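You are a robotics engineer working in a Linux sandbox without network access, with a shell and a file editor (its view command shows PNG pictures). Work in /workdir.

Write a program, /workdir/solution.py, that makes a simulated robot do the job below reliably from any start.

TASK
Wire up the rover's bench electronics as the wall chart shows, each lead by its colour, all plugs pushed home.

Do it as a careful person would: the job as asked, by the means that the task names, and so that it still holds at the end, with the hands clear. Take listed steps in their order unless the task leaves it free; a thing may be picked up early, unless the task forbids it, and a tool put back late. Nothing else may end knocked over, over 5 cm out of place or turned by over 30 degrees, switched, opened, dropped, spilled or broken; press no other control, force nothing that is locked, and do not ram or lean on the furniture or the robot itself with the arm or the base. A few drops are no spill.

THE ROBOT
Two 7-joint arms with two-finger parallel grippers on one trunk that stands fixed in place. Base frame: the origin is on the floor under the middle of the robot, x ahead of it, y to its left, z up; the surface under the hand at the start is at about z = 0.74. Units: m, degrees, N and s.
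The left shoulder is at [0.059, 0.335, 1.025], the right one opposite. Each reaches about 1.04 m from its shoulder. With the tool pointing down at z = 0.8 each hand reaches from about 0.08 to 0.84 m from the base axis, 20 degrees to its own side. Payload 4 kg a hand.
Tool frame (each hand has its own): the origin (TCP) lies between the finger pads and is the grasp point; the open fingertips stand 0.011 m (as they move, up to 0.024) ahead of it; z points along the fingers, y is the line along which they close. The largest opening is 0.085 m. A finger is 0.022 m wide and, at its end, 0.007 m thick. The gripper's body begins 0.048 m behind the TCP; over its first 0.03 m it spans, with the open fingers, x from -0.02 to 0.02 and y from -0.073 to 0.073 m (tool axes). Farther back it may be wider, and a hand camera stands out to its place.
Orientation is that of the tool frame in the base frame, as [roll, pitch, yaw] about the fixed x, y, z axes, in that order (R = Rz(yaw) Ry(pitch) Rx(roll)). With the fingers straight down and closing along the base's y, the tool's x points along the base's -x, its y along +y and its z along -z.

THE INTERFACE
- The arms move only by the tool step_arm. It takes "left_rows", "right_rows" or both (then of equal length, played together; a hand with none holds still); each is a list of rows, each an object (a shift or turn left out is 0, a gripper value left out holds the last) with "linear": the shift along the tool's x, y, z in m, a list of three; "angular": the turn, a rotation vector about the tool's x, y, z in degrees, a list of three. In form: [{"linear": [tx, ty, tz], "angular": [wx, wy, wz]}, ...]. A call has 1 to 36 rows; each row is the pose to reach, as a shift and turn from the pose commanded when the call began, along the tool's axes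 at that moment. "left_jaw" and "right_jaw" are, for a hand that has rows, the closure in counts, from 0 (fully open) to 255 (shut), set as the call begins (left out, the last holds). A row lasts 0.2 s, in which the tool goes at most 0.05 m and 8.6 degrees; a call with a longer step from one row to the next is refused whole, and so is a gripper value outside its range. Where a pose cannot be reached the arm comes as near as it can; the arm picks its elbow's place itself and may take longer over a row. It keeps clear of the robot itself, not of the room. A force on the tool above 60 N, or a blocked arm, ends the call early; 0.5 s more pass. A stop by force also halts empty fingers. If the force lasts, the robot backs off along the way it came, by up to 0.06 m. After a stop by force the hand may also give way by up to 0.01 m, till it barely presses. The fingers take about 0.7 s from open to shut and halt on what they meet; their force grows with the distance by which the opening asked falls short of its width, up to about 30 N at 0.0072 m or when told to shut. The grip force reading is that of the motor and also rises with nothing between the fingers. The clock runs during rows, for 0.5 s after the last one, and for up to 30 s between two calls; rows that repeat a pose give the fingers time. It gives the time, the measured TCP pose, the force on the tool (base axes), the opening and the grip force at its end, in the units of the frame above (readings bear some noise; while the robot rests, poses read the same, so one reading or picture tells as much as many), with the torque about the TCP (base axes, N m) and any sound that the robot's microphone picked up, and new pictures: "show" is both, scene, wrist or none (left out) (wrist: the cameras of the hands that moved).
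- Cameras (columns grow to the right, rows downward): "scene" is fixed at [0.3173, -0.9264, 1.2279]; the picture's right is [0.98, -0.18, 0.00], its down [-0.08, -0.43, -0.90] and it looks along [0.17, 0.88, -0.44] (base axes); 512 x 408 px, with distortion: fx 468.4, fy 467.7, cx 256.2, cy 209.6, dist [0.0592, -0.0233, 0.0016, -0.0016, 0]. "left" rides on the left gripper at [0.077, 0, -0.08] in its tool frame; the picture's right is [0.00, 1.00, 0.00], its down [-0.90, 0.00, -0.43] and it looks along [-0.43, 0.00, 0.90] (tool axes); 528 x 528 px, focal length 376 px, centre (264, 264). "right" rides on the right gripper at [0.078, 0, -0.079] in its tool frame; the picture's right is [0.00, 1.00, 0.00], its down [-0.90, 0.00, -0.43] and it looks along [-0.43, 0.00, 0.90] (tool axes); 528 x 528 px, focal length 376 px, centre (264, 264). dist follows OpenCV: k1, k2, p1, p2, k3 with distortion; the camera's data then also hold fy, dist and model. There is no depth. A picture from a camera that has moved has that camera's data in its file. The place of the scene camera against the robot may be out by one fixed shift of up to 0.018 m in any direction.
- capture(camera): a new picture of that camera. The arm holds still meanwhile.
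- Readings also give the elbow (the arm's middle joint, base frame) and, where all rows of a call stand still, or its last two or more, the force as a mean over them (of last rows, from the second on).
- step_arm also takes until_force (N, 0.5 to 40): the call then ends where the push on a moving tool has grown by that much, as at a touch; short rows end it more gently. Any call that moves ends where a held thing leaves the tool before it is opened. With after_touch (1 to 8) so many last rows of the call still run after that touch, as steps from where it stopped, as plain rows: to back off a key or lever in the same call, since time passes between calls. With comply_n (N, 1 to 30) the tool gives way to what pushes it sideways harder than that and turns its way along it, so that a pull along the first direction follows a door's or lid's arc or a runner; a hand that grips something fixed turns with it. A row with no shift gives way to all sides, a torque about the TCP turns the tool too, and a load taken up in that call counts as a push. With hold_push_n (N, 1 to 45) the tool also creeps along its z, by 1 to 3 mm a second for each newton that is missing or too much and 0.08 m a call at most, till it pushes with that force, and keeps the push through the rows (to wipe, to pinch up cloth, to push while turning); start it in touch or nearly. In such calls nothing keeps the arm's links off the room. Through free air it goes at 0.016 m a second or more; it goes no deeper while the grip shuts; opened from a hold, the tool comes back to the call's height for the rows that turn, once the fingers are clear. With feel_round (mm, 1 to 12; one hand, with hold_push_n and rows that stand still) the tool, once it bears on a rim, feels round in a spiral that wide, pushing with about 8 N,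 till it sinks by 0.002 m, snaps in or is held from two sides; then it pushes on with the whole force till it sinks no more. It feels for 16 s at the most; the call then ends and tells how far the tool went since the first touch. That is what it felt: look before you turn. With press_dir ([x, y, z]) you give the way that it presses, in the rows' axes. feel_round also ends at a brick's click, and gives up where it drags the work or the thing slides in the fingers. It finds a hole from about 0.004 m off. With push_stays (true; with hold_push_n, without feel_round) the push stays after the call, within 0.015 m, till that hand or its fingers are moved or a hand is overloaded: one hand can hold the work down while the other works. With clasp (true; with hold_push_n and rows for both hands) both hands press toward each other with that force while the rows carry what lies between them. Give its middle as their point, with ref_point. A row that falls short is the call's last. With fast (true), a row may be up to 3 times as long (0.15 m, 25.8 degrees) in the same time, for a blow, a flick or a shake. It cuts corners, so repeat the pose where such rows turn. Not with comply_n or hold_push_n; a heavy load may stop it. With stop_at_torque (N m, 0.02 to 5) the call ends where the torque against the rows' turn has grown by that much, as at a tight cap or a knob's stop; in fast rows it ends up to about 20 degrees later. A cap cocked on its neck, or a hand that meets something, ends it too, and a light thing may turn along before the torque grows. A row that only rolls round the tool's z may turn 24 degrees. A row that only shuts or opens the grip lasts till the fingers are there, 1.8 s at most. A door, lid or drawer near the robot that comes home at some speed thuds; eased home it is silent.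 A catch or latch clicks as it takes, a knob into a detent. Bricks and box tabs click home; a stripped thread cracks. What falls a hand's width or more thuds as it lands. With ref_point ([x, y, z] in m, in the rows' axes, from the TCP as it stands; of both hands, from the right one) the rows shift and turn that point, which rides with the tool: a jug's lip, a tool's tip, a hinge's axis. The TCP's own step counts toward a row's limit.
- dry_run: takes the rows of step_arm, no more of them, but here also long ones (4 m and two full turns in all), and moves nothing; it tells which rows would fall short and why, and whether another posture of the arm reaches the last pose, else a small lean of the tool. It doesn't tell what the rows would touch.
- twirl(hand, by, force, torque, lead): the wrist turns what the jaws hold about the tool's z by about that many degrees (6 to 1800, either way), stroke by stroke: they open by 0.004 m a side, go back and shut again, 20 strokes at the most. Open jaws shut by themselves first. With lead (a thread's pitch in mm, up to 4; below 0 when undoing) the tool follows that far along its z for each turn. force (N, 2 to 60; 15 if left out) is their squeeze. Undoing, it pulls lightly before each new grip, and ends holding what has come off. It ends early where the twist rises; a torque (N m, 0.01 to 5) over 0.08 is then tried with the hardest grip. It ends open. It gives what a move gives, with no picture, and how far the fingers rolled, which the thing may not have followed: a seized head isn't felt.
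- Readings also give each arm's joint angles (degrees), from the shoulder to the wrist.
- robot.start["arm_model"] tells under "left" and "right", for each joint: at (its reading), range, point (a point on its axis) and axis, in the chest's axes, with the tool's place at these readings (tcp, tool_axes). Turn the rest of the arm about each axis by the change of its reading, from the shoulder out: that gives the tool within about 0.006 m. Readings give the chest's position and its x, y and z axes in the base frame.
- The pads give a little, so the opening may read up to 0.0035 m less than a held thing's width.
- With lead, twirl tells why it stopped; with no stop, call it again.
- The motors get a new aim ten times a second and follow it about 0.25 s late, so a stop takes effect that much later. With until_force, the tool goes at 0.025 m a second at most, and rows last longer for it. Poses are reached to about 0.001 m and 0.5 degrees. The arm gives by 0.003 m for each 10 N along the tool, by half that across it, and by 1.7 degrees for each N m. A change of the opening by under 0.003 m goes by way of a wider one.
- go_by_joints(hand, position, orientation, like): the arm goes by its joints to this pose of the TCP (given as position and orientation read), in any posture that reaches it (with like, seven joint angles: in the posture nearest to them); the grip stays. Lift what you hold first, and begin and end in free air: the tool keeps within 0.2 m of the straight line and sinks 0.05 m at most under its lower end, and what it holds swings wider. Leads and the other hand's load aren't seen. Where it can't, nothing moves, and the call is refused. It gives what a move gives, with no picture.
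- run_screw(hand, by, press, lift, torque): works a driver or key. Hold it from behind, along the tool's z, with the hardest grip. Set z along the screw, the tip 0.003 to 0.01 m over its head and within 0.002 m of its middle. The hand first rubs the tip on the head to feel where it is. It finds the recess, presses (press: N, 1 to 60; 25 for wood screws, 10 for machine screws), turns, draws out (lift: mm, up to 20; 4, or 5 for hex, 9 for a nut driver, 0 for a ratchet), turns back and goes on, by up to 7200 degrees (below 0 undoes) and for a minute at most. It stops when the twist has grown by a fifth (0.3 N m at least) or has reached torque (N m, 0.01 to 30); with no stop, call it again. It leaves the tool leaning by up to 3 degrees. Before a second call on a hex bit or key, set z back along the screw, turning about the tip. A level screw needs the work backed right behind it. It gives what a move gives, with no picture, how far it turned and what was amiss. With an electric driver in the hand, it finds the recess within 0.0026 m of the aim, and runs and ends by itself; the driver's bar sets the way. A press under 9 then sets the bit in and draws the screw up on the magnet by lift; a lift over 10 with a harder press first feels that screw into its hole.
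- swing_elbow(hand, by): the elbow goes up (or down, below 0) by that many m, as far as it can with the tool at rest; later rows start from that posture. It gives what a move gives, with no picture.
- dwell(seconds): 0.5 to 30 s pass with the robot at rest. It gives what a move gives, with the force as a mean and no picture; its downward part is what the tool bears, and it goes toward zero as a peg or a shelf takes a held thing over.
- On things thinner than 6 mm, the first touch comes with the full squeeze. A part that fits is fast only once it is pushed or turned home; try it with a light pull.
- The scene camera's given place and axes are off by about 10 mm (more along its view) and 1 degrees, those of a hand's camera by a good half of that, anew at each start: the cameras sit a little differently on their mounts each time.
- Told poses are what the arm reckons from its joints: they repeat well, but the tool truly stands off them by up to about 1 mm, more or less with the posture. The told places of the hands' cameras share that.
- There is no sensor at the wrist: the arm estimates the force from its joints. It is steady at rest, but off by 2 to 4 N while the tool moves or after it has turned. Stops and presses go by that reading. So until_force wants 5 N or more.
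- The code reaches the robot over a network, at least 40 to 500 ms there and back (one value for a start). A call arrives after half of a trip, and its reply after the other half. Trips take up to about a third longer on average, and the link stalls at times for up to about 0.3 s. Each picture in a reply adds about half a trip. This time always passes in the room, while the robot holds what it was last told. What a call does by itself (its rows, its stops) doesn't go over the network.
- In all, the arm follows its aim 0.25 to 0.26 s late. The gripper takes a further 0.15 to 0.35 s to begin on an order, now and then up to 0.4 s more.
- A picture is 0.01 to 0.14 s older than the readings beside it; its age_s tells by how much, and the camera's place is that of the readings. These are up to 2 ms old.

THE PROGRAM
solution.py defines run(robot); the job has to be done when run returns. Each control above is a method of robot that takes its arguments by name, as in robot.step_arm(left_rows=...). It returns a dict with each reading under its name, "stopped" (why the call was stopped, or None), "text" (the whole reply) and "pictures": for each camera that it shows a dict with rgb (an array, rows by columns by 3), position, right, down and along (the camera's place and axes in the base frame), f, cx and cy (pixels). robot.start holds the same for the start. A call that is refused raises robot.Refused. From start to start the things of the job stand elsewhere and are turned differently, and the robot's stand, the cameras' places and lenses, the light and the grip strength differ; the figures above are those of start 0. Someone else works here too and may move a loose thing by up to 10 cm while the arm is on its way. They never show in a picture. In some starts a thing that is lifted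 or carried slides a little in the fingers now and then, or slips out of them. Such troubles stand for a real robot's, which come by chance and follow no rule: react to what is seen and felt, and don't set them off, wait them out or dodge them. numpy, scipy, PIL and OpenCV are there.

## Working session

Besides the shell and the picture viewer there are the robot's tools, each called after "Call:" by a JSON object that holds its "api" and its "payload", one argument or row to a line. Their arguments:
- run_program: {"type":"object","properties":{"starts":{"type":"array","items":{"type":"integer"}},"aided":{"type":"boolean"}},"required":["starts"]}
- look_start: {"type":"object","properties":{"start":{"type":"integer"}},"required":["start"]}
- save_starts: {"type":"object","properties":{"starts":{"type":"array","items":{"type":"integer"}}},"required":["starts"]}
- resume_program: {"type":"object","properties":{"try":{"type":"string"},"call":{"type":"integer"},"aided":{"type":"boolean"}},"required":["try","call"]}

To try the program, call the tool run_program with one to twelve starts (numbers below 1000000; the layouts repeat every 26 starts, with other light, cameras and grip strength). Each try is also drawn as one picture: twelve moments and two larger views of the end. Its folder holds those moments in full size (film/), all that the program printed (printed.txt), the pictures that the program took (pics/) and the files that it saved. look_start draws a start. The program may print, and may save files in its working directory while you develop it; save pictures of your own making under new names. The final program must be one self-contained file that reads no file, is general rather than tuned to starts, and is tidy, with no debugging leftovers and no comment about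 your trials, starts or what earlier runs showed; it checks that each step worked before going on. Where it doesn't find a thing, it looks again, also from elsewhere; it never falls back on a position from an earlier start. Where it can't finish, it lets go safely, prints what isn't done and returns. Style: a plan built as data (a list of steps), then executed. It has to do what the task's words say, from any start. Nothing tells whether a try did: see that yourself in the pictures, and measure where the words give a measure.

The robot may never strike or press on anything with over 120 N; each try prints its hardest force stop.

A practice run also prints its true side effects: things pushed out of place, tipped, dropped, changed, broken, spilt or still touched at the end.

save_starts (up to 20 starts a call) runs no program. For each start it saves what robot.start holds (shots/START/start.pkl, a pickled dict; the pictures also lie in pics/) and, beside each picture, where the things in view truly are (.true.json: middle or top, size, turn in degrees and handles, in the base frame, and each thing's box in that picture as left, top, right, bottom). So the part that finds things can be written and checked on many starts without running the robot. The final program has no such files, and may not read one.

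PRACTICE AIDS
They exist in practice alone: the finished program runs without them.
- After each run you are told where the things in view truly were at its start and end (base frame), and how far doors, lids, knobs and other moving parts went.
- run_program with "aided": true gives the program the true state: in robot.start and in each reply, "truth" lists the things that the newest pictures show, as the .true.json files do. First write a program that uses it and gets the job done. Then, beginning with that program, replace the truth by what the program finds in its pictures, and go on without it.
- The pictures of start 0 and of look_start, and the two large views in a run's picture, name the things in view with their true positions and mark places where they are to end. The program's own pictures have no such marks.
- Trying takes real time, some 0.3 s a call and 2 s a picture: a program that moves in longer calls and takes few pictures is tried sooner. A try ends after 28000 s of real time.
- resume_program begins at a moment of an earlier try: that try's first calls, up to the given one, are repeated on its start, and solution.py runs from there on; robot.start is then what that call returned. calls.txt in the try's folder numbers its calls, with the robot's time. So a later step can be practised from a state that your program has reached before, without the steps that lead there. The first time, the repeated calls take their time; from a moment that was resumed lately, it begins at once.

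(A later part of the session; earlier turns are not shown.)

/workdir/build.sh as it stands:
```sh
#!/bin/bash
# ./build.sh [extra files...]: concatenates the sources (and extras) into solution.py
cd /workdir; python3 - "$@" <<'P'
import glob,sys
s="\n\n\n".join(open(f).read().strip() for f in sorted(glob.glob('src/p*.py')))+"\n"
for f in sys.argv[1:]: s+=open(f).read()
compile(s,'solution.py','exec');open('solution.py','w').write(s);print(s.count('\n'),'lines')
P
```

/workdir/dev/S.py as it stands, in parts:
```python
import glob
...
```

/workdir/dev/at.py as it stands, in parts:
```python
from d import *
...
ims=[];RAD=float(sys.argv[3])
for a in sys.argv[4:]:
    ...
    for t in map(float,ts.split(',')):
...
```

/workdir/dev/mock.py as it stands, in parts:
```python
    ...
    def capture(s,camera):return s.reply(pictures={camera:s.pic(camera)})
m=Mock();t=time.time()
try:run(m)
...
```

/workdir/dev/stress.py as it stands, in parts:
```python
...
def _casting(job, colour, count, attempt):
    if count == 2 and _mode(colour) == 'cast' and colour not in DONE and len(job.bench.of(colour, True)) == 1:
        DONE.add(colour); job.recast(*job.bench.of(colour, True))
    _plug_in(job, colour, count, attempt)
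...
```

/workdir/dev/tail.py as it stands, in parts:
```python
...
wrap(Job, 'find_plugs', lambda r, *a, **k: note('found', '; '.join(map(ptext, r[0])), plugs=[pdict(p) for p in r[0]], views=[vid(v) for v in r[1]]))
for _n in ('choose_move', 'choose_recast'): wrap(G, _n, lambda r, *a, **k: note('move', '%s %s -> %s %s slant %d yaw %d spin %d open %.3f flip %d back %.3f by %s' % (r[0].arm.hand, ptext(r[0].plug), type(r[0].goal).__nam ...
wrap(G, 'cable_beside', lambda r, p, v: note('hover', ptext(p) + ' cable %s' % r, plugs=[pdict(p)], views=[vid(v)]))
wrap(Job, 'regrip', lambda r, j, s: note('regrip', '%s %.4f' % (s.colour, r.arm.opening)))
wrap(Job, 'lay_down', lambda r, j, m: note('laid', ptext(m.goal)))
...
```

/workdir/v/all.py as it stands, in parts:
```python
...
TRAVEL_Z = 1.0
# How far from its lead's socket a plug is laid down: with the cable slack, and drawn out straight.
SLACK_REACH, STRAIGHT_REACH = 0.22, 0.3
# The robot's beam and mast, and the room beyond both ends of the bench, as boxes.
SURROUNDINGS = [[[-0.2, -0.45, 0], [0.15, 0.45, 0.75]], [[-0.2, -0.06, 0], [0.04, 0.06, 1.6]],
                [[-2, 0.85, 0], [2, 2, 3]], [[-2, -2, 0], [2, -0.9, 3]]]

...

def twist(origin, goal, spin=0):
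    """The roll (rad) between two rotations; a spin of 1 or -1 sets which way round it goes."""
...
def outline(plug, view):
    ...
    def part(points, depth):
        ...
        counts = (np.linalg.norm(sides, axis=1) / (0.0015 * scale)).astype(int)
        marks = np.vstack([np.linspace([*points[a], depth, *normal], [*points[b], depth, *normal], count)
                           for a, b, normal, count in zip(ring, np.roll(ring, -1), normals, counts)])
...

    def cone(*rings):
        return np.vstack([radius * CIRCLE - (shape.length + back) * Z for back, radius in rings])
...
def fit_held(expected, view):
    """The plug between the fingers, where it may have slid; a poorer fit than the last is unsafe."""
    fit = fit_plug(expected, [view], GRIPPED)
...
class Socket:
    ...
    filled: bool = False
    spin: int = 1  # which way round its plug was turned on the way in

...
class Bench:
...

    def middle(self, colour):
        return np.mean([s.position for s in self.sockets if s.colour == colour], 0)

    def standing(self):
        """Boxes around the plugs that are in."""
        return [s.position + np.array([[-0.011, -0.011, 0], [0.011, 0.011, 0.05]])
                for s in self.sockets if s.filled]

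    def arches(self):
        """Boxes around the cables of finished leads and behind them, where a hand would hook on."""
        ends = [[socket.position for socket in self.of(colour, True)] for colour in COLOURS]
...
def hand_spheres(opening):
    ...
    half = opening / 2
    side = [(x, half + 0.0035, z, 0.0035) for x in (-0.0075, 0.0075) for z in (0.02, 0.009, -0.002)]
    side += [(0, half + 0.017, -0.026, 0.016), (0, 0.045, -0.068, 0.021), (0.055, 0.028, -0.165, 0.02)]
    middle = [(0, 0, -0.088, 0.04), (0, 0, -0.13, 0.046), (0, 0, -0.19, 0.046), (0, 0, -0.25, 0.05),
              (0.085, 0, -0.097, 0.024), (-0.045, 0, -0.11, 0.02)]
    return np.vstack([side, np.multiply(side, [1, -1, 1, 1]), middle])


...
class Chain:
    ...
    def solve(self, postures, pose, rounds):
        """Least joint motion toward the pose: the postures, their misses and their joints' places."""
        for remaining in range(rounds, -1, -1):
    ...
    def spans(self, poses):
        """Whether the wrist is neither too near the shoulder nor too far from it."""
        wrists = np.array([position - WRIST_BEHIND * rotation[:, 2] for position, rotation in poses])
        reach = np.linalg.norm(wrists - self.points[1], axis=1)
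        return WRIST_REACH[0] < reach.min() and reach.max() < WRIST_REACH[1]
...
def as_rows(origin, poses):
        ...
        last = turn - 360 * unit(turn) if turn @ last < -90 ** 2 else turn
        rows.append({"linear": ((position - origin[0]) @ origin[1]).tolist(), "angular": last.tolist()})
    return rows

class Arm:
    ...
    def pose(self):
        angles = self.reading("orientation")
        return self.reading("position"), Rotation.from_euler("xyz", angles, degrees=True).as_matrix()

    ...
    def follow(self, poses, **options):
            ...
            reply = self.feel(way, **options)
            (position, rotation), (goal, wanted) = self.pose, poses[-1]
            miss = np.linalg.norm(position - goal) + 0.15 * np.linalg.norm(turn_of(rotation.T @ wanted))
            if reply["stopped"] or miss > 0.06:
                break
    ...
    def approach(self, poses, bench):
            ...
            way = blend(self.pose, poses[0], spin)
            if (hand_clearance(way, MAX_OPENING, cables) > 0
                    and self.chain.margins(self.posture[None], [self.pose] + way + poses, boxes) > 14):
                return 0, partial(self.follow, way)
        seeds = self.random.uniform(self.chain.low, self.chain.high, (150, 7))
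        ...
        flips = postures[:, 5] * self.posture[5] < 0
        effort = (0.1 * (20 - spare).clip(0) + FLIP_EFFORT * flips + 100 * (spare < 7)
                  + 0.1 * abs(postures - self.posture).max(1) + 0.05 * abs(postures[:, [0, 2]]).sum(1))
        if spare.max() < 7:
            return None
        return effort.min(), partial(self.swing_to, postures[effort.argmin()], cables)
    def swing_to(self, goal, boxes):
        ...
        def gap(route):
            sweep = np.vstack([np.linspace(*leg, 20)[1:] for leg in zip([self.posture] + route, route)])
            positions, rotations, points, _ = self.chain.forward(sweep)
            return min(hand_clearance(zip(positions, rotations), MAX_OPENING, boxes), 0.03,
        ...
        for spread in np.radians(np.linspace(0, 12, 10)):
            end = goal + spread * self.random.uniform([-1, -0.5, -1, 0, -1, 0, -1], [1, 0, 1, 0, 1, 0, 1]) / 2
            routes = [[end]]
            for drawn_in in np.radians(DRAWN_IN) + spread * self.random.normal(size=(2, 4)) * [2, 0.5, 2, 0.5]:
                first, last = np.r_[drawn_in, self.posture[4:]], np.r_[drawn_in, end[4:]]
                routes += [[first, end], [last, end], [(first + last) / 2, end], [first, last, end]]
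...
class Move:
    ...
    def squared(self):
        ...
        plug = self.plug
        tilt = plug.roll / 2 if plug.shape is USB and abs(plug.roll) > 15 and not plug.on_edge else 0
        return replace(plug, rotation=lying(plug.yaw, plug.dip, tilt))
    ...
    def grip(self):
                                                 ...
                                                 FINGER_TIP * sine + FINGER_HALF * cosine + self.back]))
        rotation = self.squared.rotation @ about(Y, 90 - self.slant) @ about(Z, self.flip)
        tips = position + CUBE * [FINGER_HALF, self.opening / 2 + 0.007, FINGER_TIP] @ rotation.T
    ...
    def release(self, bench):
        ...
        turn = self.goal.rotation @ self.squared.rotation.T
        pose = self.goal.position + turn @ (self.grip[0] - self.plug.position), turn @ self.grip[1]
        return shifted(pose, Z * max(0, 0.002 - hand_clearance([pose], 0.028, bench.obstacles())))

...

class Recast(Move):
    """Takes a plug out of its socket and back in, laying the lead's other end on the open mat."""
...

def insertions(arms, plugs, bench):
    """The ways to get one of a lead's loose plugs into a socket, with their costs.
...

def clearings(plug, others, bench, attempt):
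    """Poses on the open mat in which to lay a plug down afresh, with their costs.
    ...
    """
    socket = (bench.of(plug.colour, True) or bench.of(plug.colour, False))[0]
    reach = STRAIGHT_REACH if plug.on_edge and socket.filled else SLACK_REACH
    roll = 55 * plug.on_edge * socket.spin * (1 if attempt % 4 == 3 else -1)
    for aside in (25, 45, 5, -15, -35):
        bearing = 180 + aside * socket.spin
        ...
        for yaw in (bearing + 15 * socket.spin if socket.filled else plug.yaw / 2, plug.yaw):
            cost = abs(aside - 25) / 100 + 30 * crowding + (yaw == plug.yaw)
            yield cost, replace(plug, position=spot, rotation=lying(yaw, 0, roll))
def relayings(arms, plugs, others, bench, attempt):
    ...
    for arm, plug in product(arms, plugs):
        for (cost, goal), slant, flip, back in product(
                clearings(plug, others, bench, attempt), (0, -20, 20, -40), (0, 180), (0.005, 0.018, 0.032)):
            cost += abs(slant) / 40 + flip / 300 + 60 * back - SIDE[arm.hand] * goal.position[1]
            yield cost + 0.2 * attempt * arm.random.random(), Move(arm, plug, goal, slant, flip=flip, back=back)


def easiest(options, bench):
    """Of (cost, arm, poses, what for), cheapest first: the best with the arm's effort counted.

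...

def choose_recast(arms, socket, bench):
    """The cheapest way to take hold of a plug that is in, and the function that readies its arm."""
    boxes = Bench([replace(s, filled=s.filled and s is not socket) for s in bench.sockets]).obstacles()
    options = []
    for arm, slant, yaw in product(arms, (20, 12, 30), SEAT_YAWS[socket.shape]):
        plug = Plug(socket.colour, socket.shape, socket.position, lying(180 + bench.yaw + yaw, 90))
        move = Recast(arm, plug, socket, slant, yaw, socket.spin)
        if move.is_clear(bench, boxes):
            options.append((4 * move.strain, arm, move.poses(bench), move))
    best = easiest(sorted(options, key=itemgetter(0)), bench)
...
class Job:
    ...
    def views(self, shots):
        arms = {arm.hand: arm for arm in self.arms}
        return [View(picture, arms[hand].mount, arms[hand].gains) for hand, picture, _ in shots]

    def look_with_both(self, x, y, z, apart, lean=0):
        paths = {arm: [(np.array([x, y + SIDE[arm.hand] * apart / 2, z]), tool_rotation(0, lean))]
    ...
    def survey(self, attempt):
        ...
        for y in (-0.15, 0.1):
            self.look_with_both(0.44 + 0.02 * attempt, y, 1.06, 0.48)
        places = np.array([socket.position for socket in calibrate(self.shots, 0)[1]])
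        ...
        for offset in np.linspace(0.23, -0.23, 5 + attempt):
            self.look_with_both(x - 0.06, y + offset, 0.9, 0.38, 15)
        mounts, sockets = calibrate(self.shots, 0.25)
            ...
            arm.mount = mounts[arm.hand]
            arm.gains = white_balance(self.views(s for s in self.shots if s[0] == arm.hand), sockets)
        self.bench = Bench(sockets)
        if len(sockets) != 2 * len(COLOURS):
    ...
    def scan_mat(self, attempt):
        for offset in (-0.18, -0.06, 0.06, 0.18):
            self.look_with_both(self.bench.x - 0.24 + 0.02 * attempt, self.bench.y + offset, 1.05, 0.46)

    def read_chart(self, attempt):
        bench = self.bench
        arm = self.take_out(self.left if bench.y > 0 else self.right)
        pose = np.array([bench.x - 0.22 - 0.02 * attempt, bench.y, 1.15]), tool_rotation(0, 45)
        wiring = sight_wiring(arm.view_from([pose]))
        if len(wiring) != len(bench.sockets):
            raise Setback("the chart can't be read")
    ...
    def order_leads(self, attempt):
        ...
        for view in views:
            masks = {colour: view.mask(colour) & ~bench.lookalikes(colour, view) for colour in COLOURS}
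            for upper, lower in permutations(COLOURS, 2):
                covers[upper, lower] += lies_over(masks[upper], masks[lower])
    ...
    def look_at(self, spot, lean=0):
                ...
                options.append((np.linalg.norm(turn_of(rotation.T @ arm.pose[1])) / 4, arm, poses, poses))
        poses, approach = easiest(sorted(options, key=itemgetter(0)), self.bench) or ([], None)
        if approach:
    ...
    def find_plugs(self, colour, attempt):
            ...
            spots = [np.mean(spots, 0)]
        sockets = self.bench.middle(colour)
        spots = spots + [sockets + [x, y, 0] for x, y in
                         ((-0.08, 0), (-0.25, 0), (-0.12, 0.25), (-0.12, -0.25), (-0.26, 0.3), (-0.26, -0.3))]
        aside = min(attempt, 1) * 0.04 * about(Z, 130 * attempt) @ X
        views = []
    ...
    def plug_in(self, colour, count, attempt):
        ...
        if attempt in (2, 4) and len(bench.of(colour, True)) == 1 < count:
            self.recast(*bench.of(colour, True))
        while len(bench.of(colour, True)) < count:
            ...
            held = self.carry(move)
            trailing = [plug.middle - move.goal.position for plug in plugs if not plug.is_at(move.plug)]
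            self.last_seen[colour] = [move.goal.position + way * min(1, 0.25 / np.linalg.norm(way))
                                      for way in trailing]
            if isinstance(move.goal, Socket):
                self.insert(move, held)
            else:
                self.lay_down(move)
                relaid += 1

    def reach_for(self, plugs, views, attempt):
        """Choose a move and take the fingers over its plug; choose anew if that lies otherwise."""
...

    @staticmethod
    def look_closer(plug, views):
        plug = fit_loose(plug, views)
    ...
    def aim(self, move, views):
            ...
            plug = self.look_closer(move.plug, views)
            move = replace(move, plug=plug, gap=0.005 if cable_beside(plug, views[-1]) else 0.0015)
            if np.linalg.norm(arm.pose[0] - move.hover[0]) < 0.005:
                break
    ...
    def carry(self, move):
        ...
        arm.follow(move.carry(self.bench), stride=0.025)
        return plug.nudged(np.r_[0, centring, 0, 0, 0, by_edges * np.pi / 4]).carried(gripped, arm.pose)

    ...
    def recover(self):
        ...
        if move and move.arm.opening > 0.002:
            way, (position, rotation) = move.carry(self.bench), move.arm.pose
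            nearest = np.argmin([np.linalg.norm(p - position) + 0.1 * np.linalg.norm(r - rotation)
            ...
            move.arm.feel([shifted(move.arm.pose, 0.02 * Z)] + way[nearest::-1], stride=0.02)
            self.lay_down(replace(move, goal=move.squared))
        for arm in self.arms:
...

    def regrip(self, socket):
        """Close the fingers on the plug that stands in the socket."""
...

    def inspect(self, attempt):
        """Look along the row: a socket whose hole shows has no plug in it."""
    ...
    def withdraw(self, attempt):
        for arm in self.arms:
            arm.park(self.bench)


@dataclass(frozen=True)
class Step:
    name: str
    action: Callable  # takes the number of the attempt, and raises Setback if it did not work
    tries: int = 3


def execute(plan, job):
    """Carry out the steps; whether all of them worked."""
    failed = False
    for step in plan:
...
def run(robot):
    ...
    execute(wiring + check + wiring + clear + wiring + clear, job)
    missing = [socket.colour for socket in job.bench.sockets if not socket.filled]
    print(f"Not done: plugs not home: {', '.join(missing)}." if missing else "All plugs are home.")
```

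View /workdir/v/a.jpg

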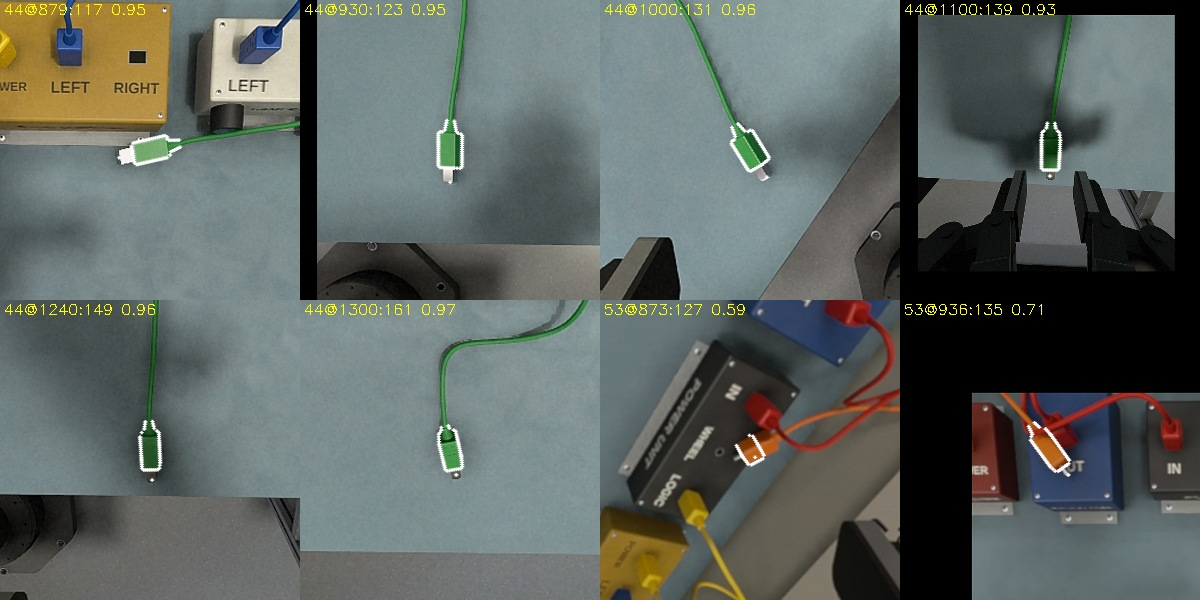

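```bash
cd /workdir && ./py - <<'E'
from d import *
for r in runs(18):
    last=None
    for e in r.log:
        if e['kind']=='move':last=e
        if e['kind']=='regrip':rg=e['n'] if 'n' in e else e['clock']
        if e['kind']=='call':
            q=e['reply'];h=str(q.get('heard'))
            if 'pop' in h or 'left the tool' in str(q.get('stopped')):
                a=e['args'];hd=a.get('hand') or ('left' if 'left_rows' in a else 'right');n=a.get(hd+'_rows')
                if n==1 or (n==36 and h=='pop' and not q['stopped']):continue
                print(r.st,round(e['clock']),e['text'],n,h,q['stopped'],np.round(prev[hd+'_position'],3),np.round(q[hd+'_position'],3),q[hd+'_width'],last['text'].split()[1],last['text'].split('->')[1][:62])
            if 'left_position' in q:prev=q
E
./py dev/ev.py 18 43 160 275 | cut -c1-190; ./py dev/at.py 18 4 0.16 43:195,1060,1378,1440 48:1276,1400
```

```text
43 203 step_arm 17 pop None [0.547 0.341 0.768] [0.61  0.195 0.858] 0.016 purple  Socket [0.684 0.223 0.777] slant 12 yaw 20 spin -1 open 0.032
43 267 step_arm 4 pop None [0.528 0.168 1.   ] [0.42  0.036 0.997] 0.03 purple  Socket [0.684 0.223 0.777] slant 20 yaw 20 spin -1 open 0.032
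43 1309 step_arm 36 pop, pop, pop None [ 0.669 -0.023  0.801] [ 0.457 -0.024  0.937] 0.016 red  Socket [ 0.684 -0.024  0.778] slant 20 yaw 0 spin 1 open 0.03
44 1220 step_arm 36 pop stopped in row 3 (right hand): the held thing left the tool; the commanded pose is now the measured one [ 0.669 -0.514  0.81 ] [ 0.67  -0.515  0.829] 0.0188 green  Socket [ 0.684 -0.514  0.786] slant 20 yaw 0 spin -1 open 0.0
44 1444 step_arm 21 pop None [ 0.696 -0.128  0.802] [0.463 0.137 0.814] 0.016 orange  Plug [0.465 0.136 0.753] slant -40 yaw 0 spin 0 open 0.032 fl
44 2016 step_arm 36 pop stopped in row 3 (right hand): the held thing left the tool; the commanded pose is now the measured one [ 0.668 -0.362  0.801] [ 0.672 -0.36   0.829] 0.0 green  Socket [ 0.684 -0.362  0.777] slant 20 yaw 0 spin -1 open 0.0
48 565 step_arm 12 pop None [0.718 0.025 0.797] [0.569 0.024 1.   ] 0.0299 orange  Socket [0.735 0.025 0.776] slant 20 yaw 0 spin -1 open 0.032 
48 1296 step_arm 36 pop, pop, thud, thud None [ 0.719 -0.108  0.8  ] [ 0.507 -0.109  0.935] 0.016 yellow  Socket [ 0.734 -0.108  0.776] slant 20 yaw 0 spin 1 open 0.03
 164 found purple [0.555 0.239 0.752] yaw -150 dip -7 roll -26 m 0.91 [52, 53]
 164 move left purple [0.555 0.239 0.752] yaw -150 dip -7 roll -26 m 0.91 -> Plug [0.483 0.408 0.753] slant -20 yaw 0 spin 0 open 0.032 flip 0 back 0.032 by _dropping 
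 172 hover purple [0.554 0.239 0.755] yaw -150 dip -7 roll -26 m 0.88 cable True [55]
 186 laid purple [0.495 0.398 0.753] yaw 140 dip -0 roll 0 m 0.91 
 191 found purple [0.542 0.348 0.754] yaw 136 dip -12 roll -1 m 0.96 [56, 57]
 191 move left purple [0.542 0.348 0.754] yaw 136 dip -12 roll -1 m 0.96 -> Socket [0.684 0.223 0.777] slant 12 yaw 20 spin -1 open 0.032 flip 0 back 0.005 by _dropping 
 199 hover purple [0.541 0.347 0.75 ] yaw 137 dip -10 roll -3 m 0.73 cable False [59]
 203 #84 step l [0.61  0.195 0.858] w 0.016  pop
 207 held shift [-0.8 -0.8 -0.1] turn [-0.  -1.5  0.4] m 0.50 [60]
 210 held shift [-0.2 -0.3 -0.4] turn [-0.  -1.6 -0. ] m 0.54 [61]
 211 #88 step l [0.672 0.219 0.792] w 0.016  it sank and bears again, or is held fro snap [0.0047, 0.0032, -0.0078]
 222 move left purple [0.683 0.315 0.797] yaw -160 dip 90 roll 0 m 0.00 -> Socket [0.683 0.315 0.782] slant 20 yaw 20 spin -1 open 0.032 flip 0 back 0.005 by swing_to 
 231 regrip purple 0.0000 
 235 move left purple [0.684 0.223 0.792] yaw -160 dip 90 roll 0 m 0.00 -> Socket [0.684 0.223 0.777] slant 20 yaw 20 spin -1 open 0.032 flip 0 back 0.005 by swing_to 
 244 regrip purple 0.0160 
 244 #101 step l [0.669 0.218 0.798] w 0.016   [0.0002, 0.0, -0.0016]
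 267 #105 step l [0.42  0.036 0.997] w 0.03  pop
 271 found red [0.516 0.021 0.748] yaw -14 dip -0 roll 0 m 0.97; red [ 0.497 -0.061  0.748] yaw -13 dip -0 roll -0 m 0.97 [62, 63]
 271 move right red [0.516 0.021 0.748] yaw -14 dip -0 roll 0 m 0.97 -> Socket [ 0.684 -0.024  0.778] slant 20 yaw 0 spin 1 open 0.032 flip 0 back 0.005 by swing_to 
43 195.0 found purple [0.542 0.348 0.754] yaw 136 dip -12 roll -1 m 0.96 dx -0.141
43 1060.0 hover purple [0.602 0.102 0.75 ] yaw 47 dip -0 roll -20 m 0.72 cable False dx -0.081
43 1378.0 held shift [0. 0. 0.] turn [0. 0. 0.] m -1.00 dx -0.001
43 1440.0 held shift [ 0.6  0.4 -0. ] turn [-0.  -0.4 -0.7] m 0.70 dx -0.000
48 1276.0 found yellow [ 0.763 -0.144  0.799] yaw -20 dip 45 roll 9 m 0.65 dx 0.029
48 1400.0 held shift [0. 0. 0.] turn [0. 0. 0.] m -1.00 dx -0.001
```

View /workdir/v/a.jpg

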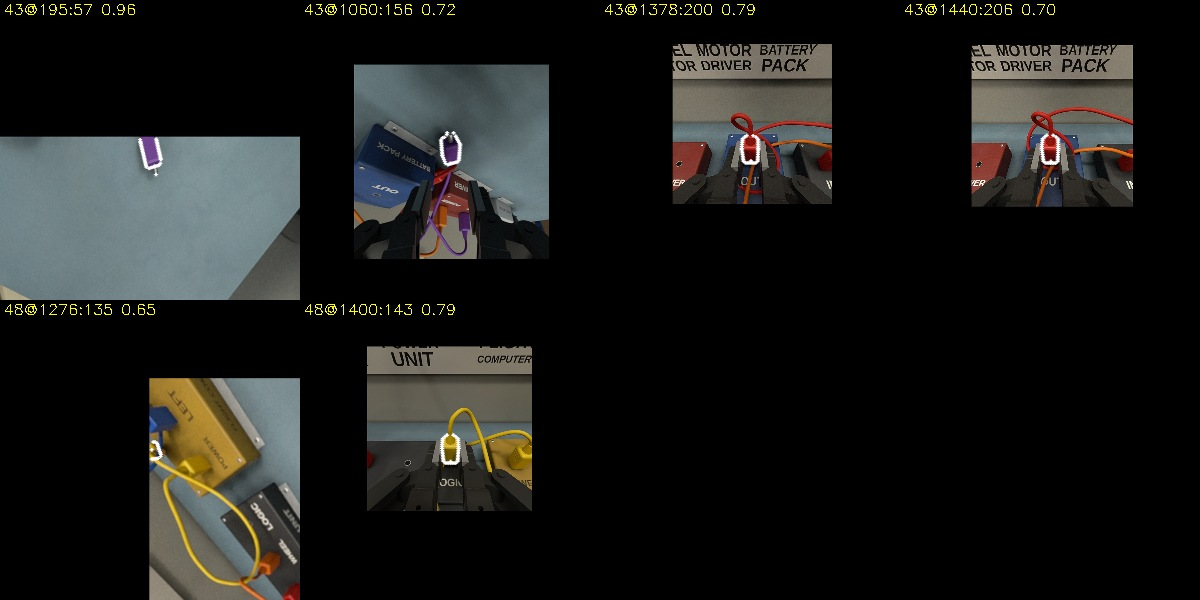

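```bash
cd /workdir && python3 - <<'E'
import sys; sys.path.insert(0,'dev'); from sub import sub
sub(5,'''class Recast(Move):''','''class Replug(Move):
    """Takes a plug out of its socket and back in.

    If the lead's other end is loose, it is lifted on the way and laid down on the open mat.
    """

    @property
    def squared(self):
        return self.plug

    def entry(self):
        return way_out(self.grip)[::-1]

    def carry(self, bench):
        stations = [(0, up, 0) for up in (0.004, 0.008, 0.012, 0.02)] + [(0.015, 0.035, 5)]
        if any(socket is not self.goal for socket in bench.of(self.plug.colour, False)):
            stations += [(0.1, 0.06, 30), (0.14, 0.32, 45), (0.32, 0.32, 65), (0.3, 0.18, 60)]
        return [drawn_back(self.grip, *station) for station in stations] + way_in(self.grip)[:1]


''','def insertions(')
sub(5,'move = Recast(','move = Replug(')
sub(5,'def choose_recast(','def choose_replug(')
sub(5,'def clearings(plug, others, bench, attempt):','def clearings(plug, others, bench):')
sub(5,'clearings(plug, others, bench, attempt), (0,','clearings(plug, others, bench), (0,')
sub(5,'''    roll = 55 * plug.on_edge * socket.spin * (1 if attempt % 4 == 3 else -1)
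''','''    roll = -55 * socket.spin * plug.on_edge
''')
sub(5,'''            cost = abs(aside - 25) / 100 + 30''','''            cost = abs(aside - 25) / (30 if plug.on_edge else 100) + 30''')
sub(3,'''    def standing(self):
        """Boxes around the plugs that are in."""
        return [s.position + np.array([[-0.011, -0.011, 0], [0.011, 0.011, 0.05]])
                for s in self.sockets if s.filled]
''','''    def filled(self):
        return [socket for socket in self.sockets if socket.filled]

    def standing(self):
        """Boxes around the plugs that are in."""
        return [s.position + [[-0.011, -0.011, 0], [0.011, 0.011, 0.05]] for s in self.filled()]
''')
sub(6,'self.recast(*bench','self.replug(*bench')
sub(6,'''                relaid += 1
''','''                relaid += 1
                bench.anchor(colour).spin *= -1
''')
sub(3,'''    def middle(self, colour):''','''    def anchor(self, colour):
        """The socket that holds one end of an unfinished lead, or else its first socket."""
        return (self.of(colour, True) or self.of(colour, False))[0]

    def middle(self, colour):''')
sub(5,'''    socket = (bench.of(plug.colour, True) or bench.of(plug.colour, False))[0]
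''','''    socket = bench.anchor(plug.colour)
''')
sub(3,'''    spin: int = 1  # which way round its plug was turned on the way in''','''    spin: int = 1  # which way round its lead is taken to curl''')
sub(6,'''    def regrip(self, socket):''','''    def replug(self, socket):
        """Put a plug in afresh; this also gets a loose other end out of an awkward place."""
        move, approach = choose_replug(self.arms, socket, self.bench)
        arm = self.take_out(move.arm)
        approach()
        arm.follow(move.entry(), stride=0.03, **arm.jaw(move.opening))
        self.close_on(move)
        socket.filled = False
        self.last_seen[socket.colour] = [socket.position - SLACK_REACH * about(Z, move.yaw) @ X]
        self.insert(move, self.carry(move))

    def secure(self, colour, attempt):
        """If a plug was heard to pop out, look for it; failing that, try the nearest plugs."""
        bench, link = self.bench, self.link
        if link.latched < len(bench.filled()):
            self.inspect(attempt)
        middle = bench.middle(colour)
        for socket in sorted(bench.filled(), key=lambda s: (s.colour != colour, abs(s.position - middle)[1])):
            if link.latched < len(bench.filled()):
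                self.replug(socket)
        link.latched = len(bench.filled())

''','''    def inspect(''')
sub('dev/tail.py',"'choose_recast'","'choose_replug'")
sub('dev/tail.py',"wrap(Job, 'regrip', lambda r, j, s: note('regrip', '%s %.4f' % (s.colour, r.arm.opening)))","wrap(Job, 'close_on', lambda r, j, m: isinstance(m, Replug) and note('regrip', '%s %.4f' % (m.plug.colour, m.arm.opening)))")
E
sed -i 's/job.recast/job.replug/' dev/stress.py; sed -i 's/choose_recast/choose_replug/' dev/t34.py
awk 'length>100{c++} END{print c}' src/*.py; python3 -m pyflakes --version; python3 -m pycodestyle --version; python3 -m pylint --version
```

```text
30
python3.13: No module named pyflakes
python3.13: No module named pycodestyle
python3.13: No module named pylint
```

```bash
cd /workdir && python3 - <<'E'
import sys; sys.path.insert(0,'dev'); from sub import sub
sub(6,'''                bench.anchor(colour).spin *= -1
''','''                if move.plug.on_edge:
                    bench.anchor(colour).spin *= -1  # the other way round, should it roll back
''')
sub(2,'''        marks = np.vstack([np.linspace([*points[a]''','''        marks = [np.linspace([*points[a], depth, *normal], [*points[b], depth, *normal], count)
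                 for a, b, normal, count in zip(ring, np.roll(ring, -1), normals, counts)]
        return (np.vstack(marks),
                lambda at: ((at[:, None] - flat[ring]) * normals).sum(-1).max(1) / scale - depth)

''','    def cone(')
sub(2,'"""The plug between the fingers, where it may have slid; a poorer fit than the last is unsafe."""','"""Where the plug has slid to between the fingers; a poorer fit than the last is set aside."""')
sub(3,'"""Boxes around the cables of finished leads and behind them, where a hand would hook on."""','"""Boxes around and behind the cables of finished leads, where a hand would hook on."""')
sub(4,'''    side = [(x, half + 0.0035''','''    side = [(x, half + 0.0035, z, 0.0035) for x in (-0.0075, 0.0075) for z in (0.02, 0.009, -0.002)]
    side += [(0, half + 0.017, -0.026, 0.016), (0, 0.045, -0.068, 0.021),
             (0.055, 0.028, -0.165, 0.02)]
    middle = [(0, 0, -0.088, 0.04), (0, 0, -0.13, 0.046), (0, 0, -0.19, 0.046),
              (0, 0, -0.25, 0.05), (0.085, 0, -0.097, 0.024), (-0.045, 0, -0.11, 0.02)]
''','    return np.vstack([side')
sub(4,'"""Least joint motion toward the pose: the postures, their misses and their joints\' places."""','"""Least joint motion toward the pose: postures, their misses and their joints\' places."""')
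sub(4,'''        wrists = np.array([position - WRIST_BEHIND * rotation[:, 2] for position, rotation in poses])
''','''        wrists = [position - WRIST_BEHIND * rotation[:, 2] for position, rotation in poses]
''')
sub(4,'''        rows.append({"linear": ((position - origin[0]) @ origin[1]).tolist(), "angular": last.tolist()})
''','''        shift = (position - origin[0]) @ origin[1]
        rows.append({"linear": shift.tolist(), "angular": last.tolist()})
''')
sub(4,'''        angles = self.reading("orientation")
''','''        rotation = Rotation.from_euler("xyz", self.reading("orientation"), degrees=True)
        return self.reading("position"), rotation.as_matrix()

''','''    @property
    def posture''')
sub(4,'''            (position, rotation), (goal, wanted) = self.pose''','''            miss = apart(self.pose, poses[-1])
''','''            if reply["stopped"] or miss''')
sub(0,'''def twist(origin''','''def apart(one, other):
    """The distance between two poses, with their turn counted at a hand's length."""
    return np.linalg.norm(one[0] - other[0]) + 0.15 * np.linalg.norm(turn_of(one[1].T @ other[1]))


def twist(origin''')
sub(6,'def look_with_both(self, x, y, z, apart, lean=0):','''def look_with_both(self, x, y, z, half_span, lean=0):
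        paths = {arm: [(np.array([x, y + SIDE[arm.hand] * half_span, z]), tool_rotation(0, lean))]
''','                 for arm in self.arms}')
sub(6,'y, 1.06, 0.48)','y, 1.06, 0.24)');sub(6,'0.9, 0.38, 15)','0.9, 0.19, 15)')
sub(6,'''        for offset in (-0.18, -0.06, 0.06, 0.18):''','''        bench = self.bench
        for offset in (-0.18, -0.06, 0.06, 0.18):
            self.look_with_both(bench.x - 0.24 + 0.02 * attempt, bench.y + offset, 1.05, 0.23)

''','    def read_chart')
sub(4,'''            if (hand_clearance(way, MAX_OPENING, cables) > 0''','''            spare = self.chain.margins(self.posture[None], [self.pose] + way + poses, boxes)
            if spare > 14 and hand_clearance(way, MAX_OPENING, cables) > 0:
''','                return 0, partial')
sub(4,'''        effort = (0.1 * (20 - spare)''','''        effort = (0.1 * (20 - spare).clip(0) + FLIP_EFFORT * flips + 100 * (spare < 7)
                  + 0.1 * abs(postures - self.posture).max(1)
                  + 0.05 * abs(postures[:, [0, 2]]).sum(1))
''','        if spare.max() < 7')
sub(4,'''            sweep = np.vstack([np.linspace(*leg''','''            legs = zip([self.posture] + route, route)
            sweep = np.vstack([np.linspace(*leg, 20)[1:] for leg in legs])
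''','            positions, rotations, points, _')
sub(4,'''            end = goal + spread''','''            jitter = self.random.uniform([-1, -0.5, -1, 0, -1, 0, -1], [1, 0, 1, 0, 1, 0, 1])
            end = goal + spread * jitter / 2
            routes = [[end]]
            for drawn_in in self.random.normal(np.radians(DRAWN_IN), spread * np.tile([2, 0.5], 2)):
''','                first, last = ')
sub(5,'''        tilt = plug.roll / 2 if''','''        tipped = plug.shape is USB and abs(plug.roll) > 15 and not plug.on_edge
        return replace(plug, rotation=lying(plug.yaw, plug.dip, plug.roll / 2 if tipped else 0))

    @cached_property
    def grip(self):
        sine, cosine = np.sin(np.radians(self.slant)), np.cos(np.radians(self.slant))
        over, behind = FINGER_TIP * cosine - 0.007, FINGER_TIP * sine + FINGER_HALF * cosine
        position = self.squared.place(-over * X - (behind + self.back) * Z)
''','        rotation = self.squared.rotation @')
sub(5,'''        pose = self.goal.position + turn @ (self.grip[0] - self.plug.position), turn @ self.grip[1]
''','''        pose = self.goal.position + turn @ (self.grip[0] - self.plug.position), turn @ self.grip[1]
''')
sub(5,'''        for (cost, goal), slant, flip, back in product(''','''        for (cost, goal), slant, flip, back in product(
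                clearings(plug, others, bench), (0, -20, 20, -40), (0, 180), (0.005, 0.018, 0.032)):
            cost += abs(slant) / 40 + flip / 300 + 60 * back - SIDE[arm.hand] * goal.position[1]
            cost += 0.2 * attempt * arm.random.random()
            yield cost, Move(arm, plug, goal, slant, flip=flip, back=back)


''','def easiest(')
sub(5,'''    boxes = Bench([replace(s, filled=s.filled and s is not socket) for s in bench.sockets]).obstacles()
''','''    emptied = Bench([replace(s, filled=s.filled and s is not socket) for s in bench.sockets])
''')
sub(5,'''        if move.is_clear(bench, boxes):
            options''','''        if move.is_clear(bench, emptied.obstacles()):
            options''')
sub(6,'''            arm.gains = white_balance(''','''            own = [shot for shot in self.shots if shot[0] == arm.hand]
            arm.gains = white_balance(self.views(own), sockets)
''','        self.bench = Bench(')
sub(6,'''            masks = {colour: view.mask(colour) & ~bench.lookalikes(colour, view) for colour in COLOURS}
''','''            masks = {name: view.mask(name) & ~bench.lookalikes(name, view) for name in COLOURS}
''')
sub(6,'''        options = []
        for more, roll''','''        options, boxes = [], self.bench.obstacles()
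        for more, roll in product((0, 18), range(0, 360, 60)):
            rotation = tool_rotation(0, lean + more, roll)
            poses = [(target - 0.27 * rotation[:, 2] + side * Y, rotation) for side in sides]
            if arm.chain.spans(poses) and hand_clearance(poses, MAX_OPENING, boxes) > 0.015:
                cost = np.linalg.norm(turn_of(rotation.T @ arm.pose[1])) / 4
                options.append((cost, arm, poses, poses))
''','        poses, approach = easiest')
sub(6,'''        sockets = self.bench.middle(colour)
''','''        spots = spots + [self.bench.middle(colour) + [x, y, 0] for x, y in SEARCH_SPOTS]
''','        aside = min(')
sub(0,'''# How far from its lead's socket a plug is laid down: with the cable slack, and drawn out straight.
SLACK_REACH, STRAIGHT_REACH = 0.22, 0.3
''','''# How far from its lead's socket a plug is laid down: with the cable slack, and drawn out straight.
SLACK_REACH, STRAIGHT_REACH = 0.22, 0.3
# Where to look for a missing plug, as (x, y) from its lead's sockets.
SEARCH_SPOTS = [(-0.08, 0), (-0.25, 0), (-0.12, 0.25), (-0.12, -0.25), (-0.26, 0.3), (-0.26, -0.3)]
''')
sub(6,'''            trailing = [plug.middle''','''            goal = move.goal.position
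            trailing = [plug.middle - goal for plug in plugs if not plug.is_at(move.plug)]
            self.last_seen[colour] = [goal + unit(way) * min(np.linalg.norm(way), 0.25)
                                      for way in trailing]
''','            if isinstance(move.goal, Socket):\n                self.insert')
sub(6,'''            move = replace(move, plug=plug, gap=0.005 if''','''            gap = 0.005 if cable_beside(plug, views[-1]) else Move.gap
            move = replace(move, plug=plug, gap=gap)
''','            if np.linalg.norm(arm.pose[0] - move.hover')
sub(6,'''        return plug.nudged(np.r_[0, centring''','''        held = plug.nudged(np.r_[centring * Y, by_edges * np.pi / 4 * Z])
        return held.carried(gripped, arm.pose)

''','''    @staticmethod
    def check_grip''')
sub(6,'''            way, (position, rotation) = move.carry''','''            arm, way = move.arm, move.carry(self.bench)
            nearest = np.argmin([apart(arm.pose, pose) for pose in way])
            arm.feel([shifted(arm.pose, 0.02 * Z)] + way[nearest::-1], stride=0.02)
''','            self.lay_down(replace(')
sub(6,'''        middle = bench.middle(colour)
        for socket in sorted(''','''        y = bench.middle(colour)[1]
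        nearest = sorted(bench.filled(), key=lambda s: (s.colour != colour, abs(s.position[1] - y)))
        for socket in nearest:
''','            if link.latched < len(bench.filled()):\n                self.replug')
sub(6,'''    missing = [socket.colour for''','''    job.report()
''','')
sub(6,'''            arm.park(self.bench)


@dataclass''','''            arm.park(self.bench)

    def report(self):
        missing = [socket.colour for socket in self.bench.sockets if not socket.filled]
        if missing:
            print(f"Not done: these plugs are not home: {', '.join(missing)}.")
        elif self.link.latched < len(self.bench.sockets):
            print("Not done: a plug was heard to pop out, and could not be put back.")
        else:
            print("All plugs are home.")


@dataclass''')
E
awk 'length>100{print FILENAME": "$0}' src/*.py; ./py dev/mock.py 16 27 90 && ./py - <<'E'
import sys;sys.argv=['x','16','27','150']
src=open('dev/mock.py').read().replace("m=Mock()","""
_p=Job.plug_in
def p(job,c,n,a):
    if n==2:
        job.replug(*job.bench.of(c,True)); print('recast ok',job.link.latched); job.link.latched=0; job.inspect=lambda a:0; job.secure(c,0); print('secure ok')
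        job.carrying=choose_replug(job.arms,job.bench.filled()[0],job.bench)[0];job.recover();job.report(); raise Stop
    _p(job,c,n,a)
Job.plug_in=p
m=Mock()""")
exec(src)
E
./build.sh dev/tail.py
```

```text
src/p2_plug.py:         return fit_plug(replace(best, position=position, rotation=lying(best.yaw, 0, roll)), views, FLAT)
src/p5_move.py:             cost = abs(aside - 25) / (30 if plug.on_edge else 100) + 30 * crowding + (yaw == plug.yaw)
plug in the other purple end: no loose purple plug in sight
ran 90 calls ok
24 s 91
recast ok 2
secure ok
Not done: these plugs are not home: purple, orange, red, red, orange, yellow, yellow, blue, green, blue, green.
ran 150 calls ok
16 s 60
1650 lines
```

```bash
cd /workdir && python3 - <<'E'
import sys; sys.path.insert(0,'dev'); from sub import sub
sub(2,'''        return fit_plug(replace(best, position=position, rotation=lying(best.yaw, 0, roll)), views, FLAT)
''','''        rested = replace(best, position=position, rotation=lying(best.yaw, 0, roll))
        return fit_plug(rested, views, FLAT)
''')
sub(5,'''        for yaw in (bearing + 15''','''        cost = abs(aside - 25) / (30 if plug.on_edge else 100) + 30 * crowding
        for yaw in (bearing + 15 * socket.spin if socket.filled else plug.yaw / 2, plug.yaw):
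            goal = replace(plug, position=spot, rotation=lying(yaw, 0, roll))
            yield cost + (yaw == plug.yaw), goal


''','def relayings(')
E
./py - <<'E'
from lay import *
st=1;xs,o,_=LAY[st];job=job_at(st);B=bench_at(xs,o);B.sockets[8].filled=True
p=Plug('blue',USB,np.array([.5,-.2,.749]),lying(170,0,90))
m,a=choose_move(job.arms,[p],[],B,1);print(m.goal.position,m.goal.roll)
E
./build.sh dev/tail.py; cp -r src v/src19
```

```text
[ 0.4121 -0.3367  0.753 ] -55.0
1652 lines
```

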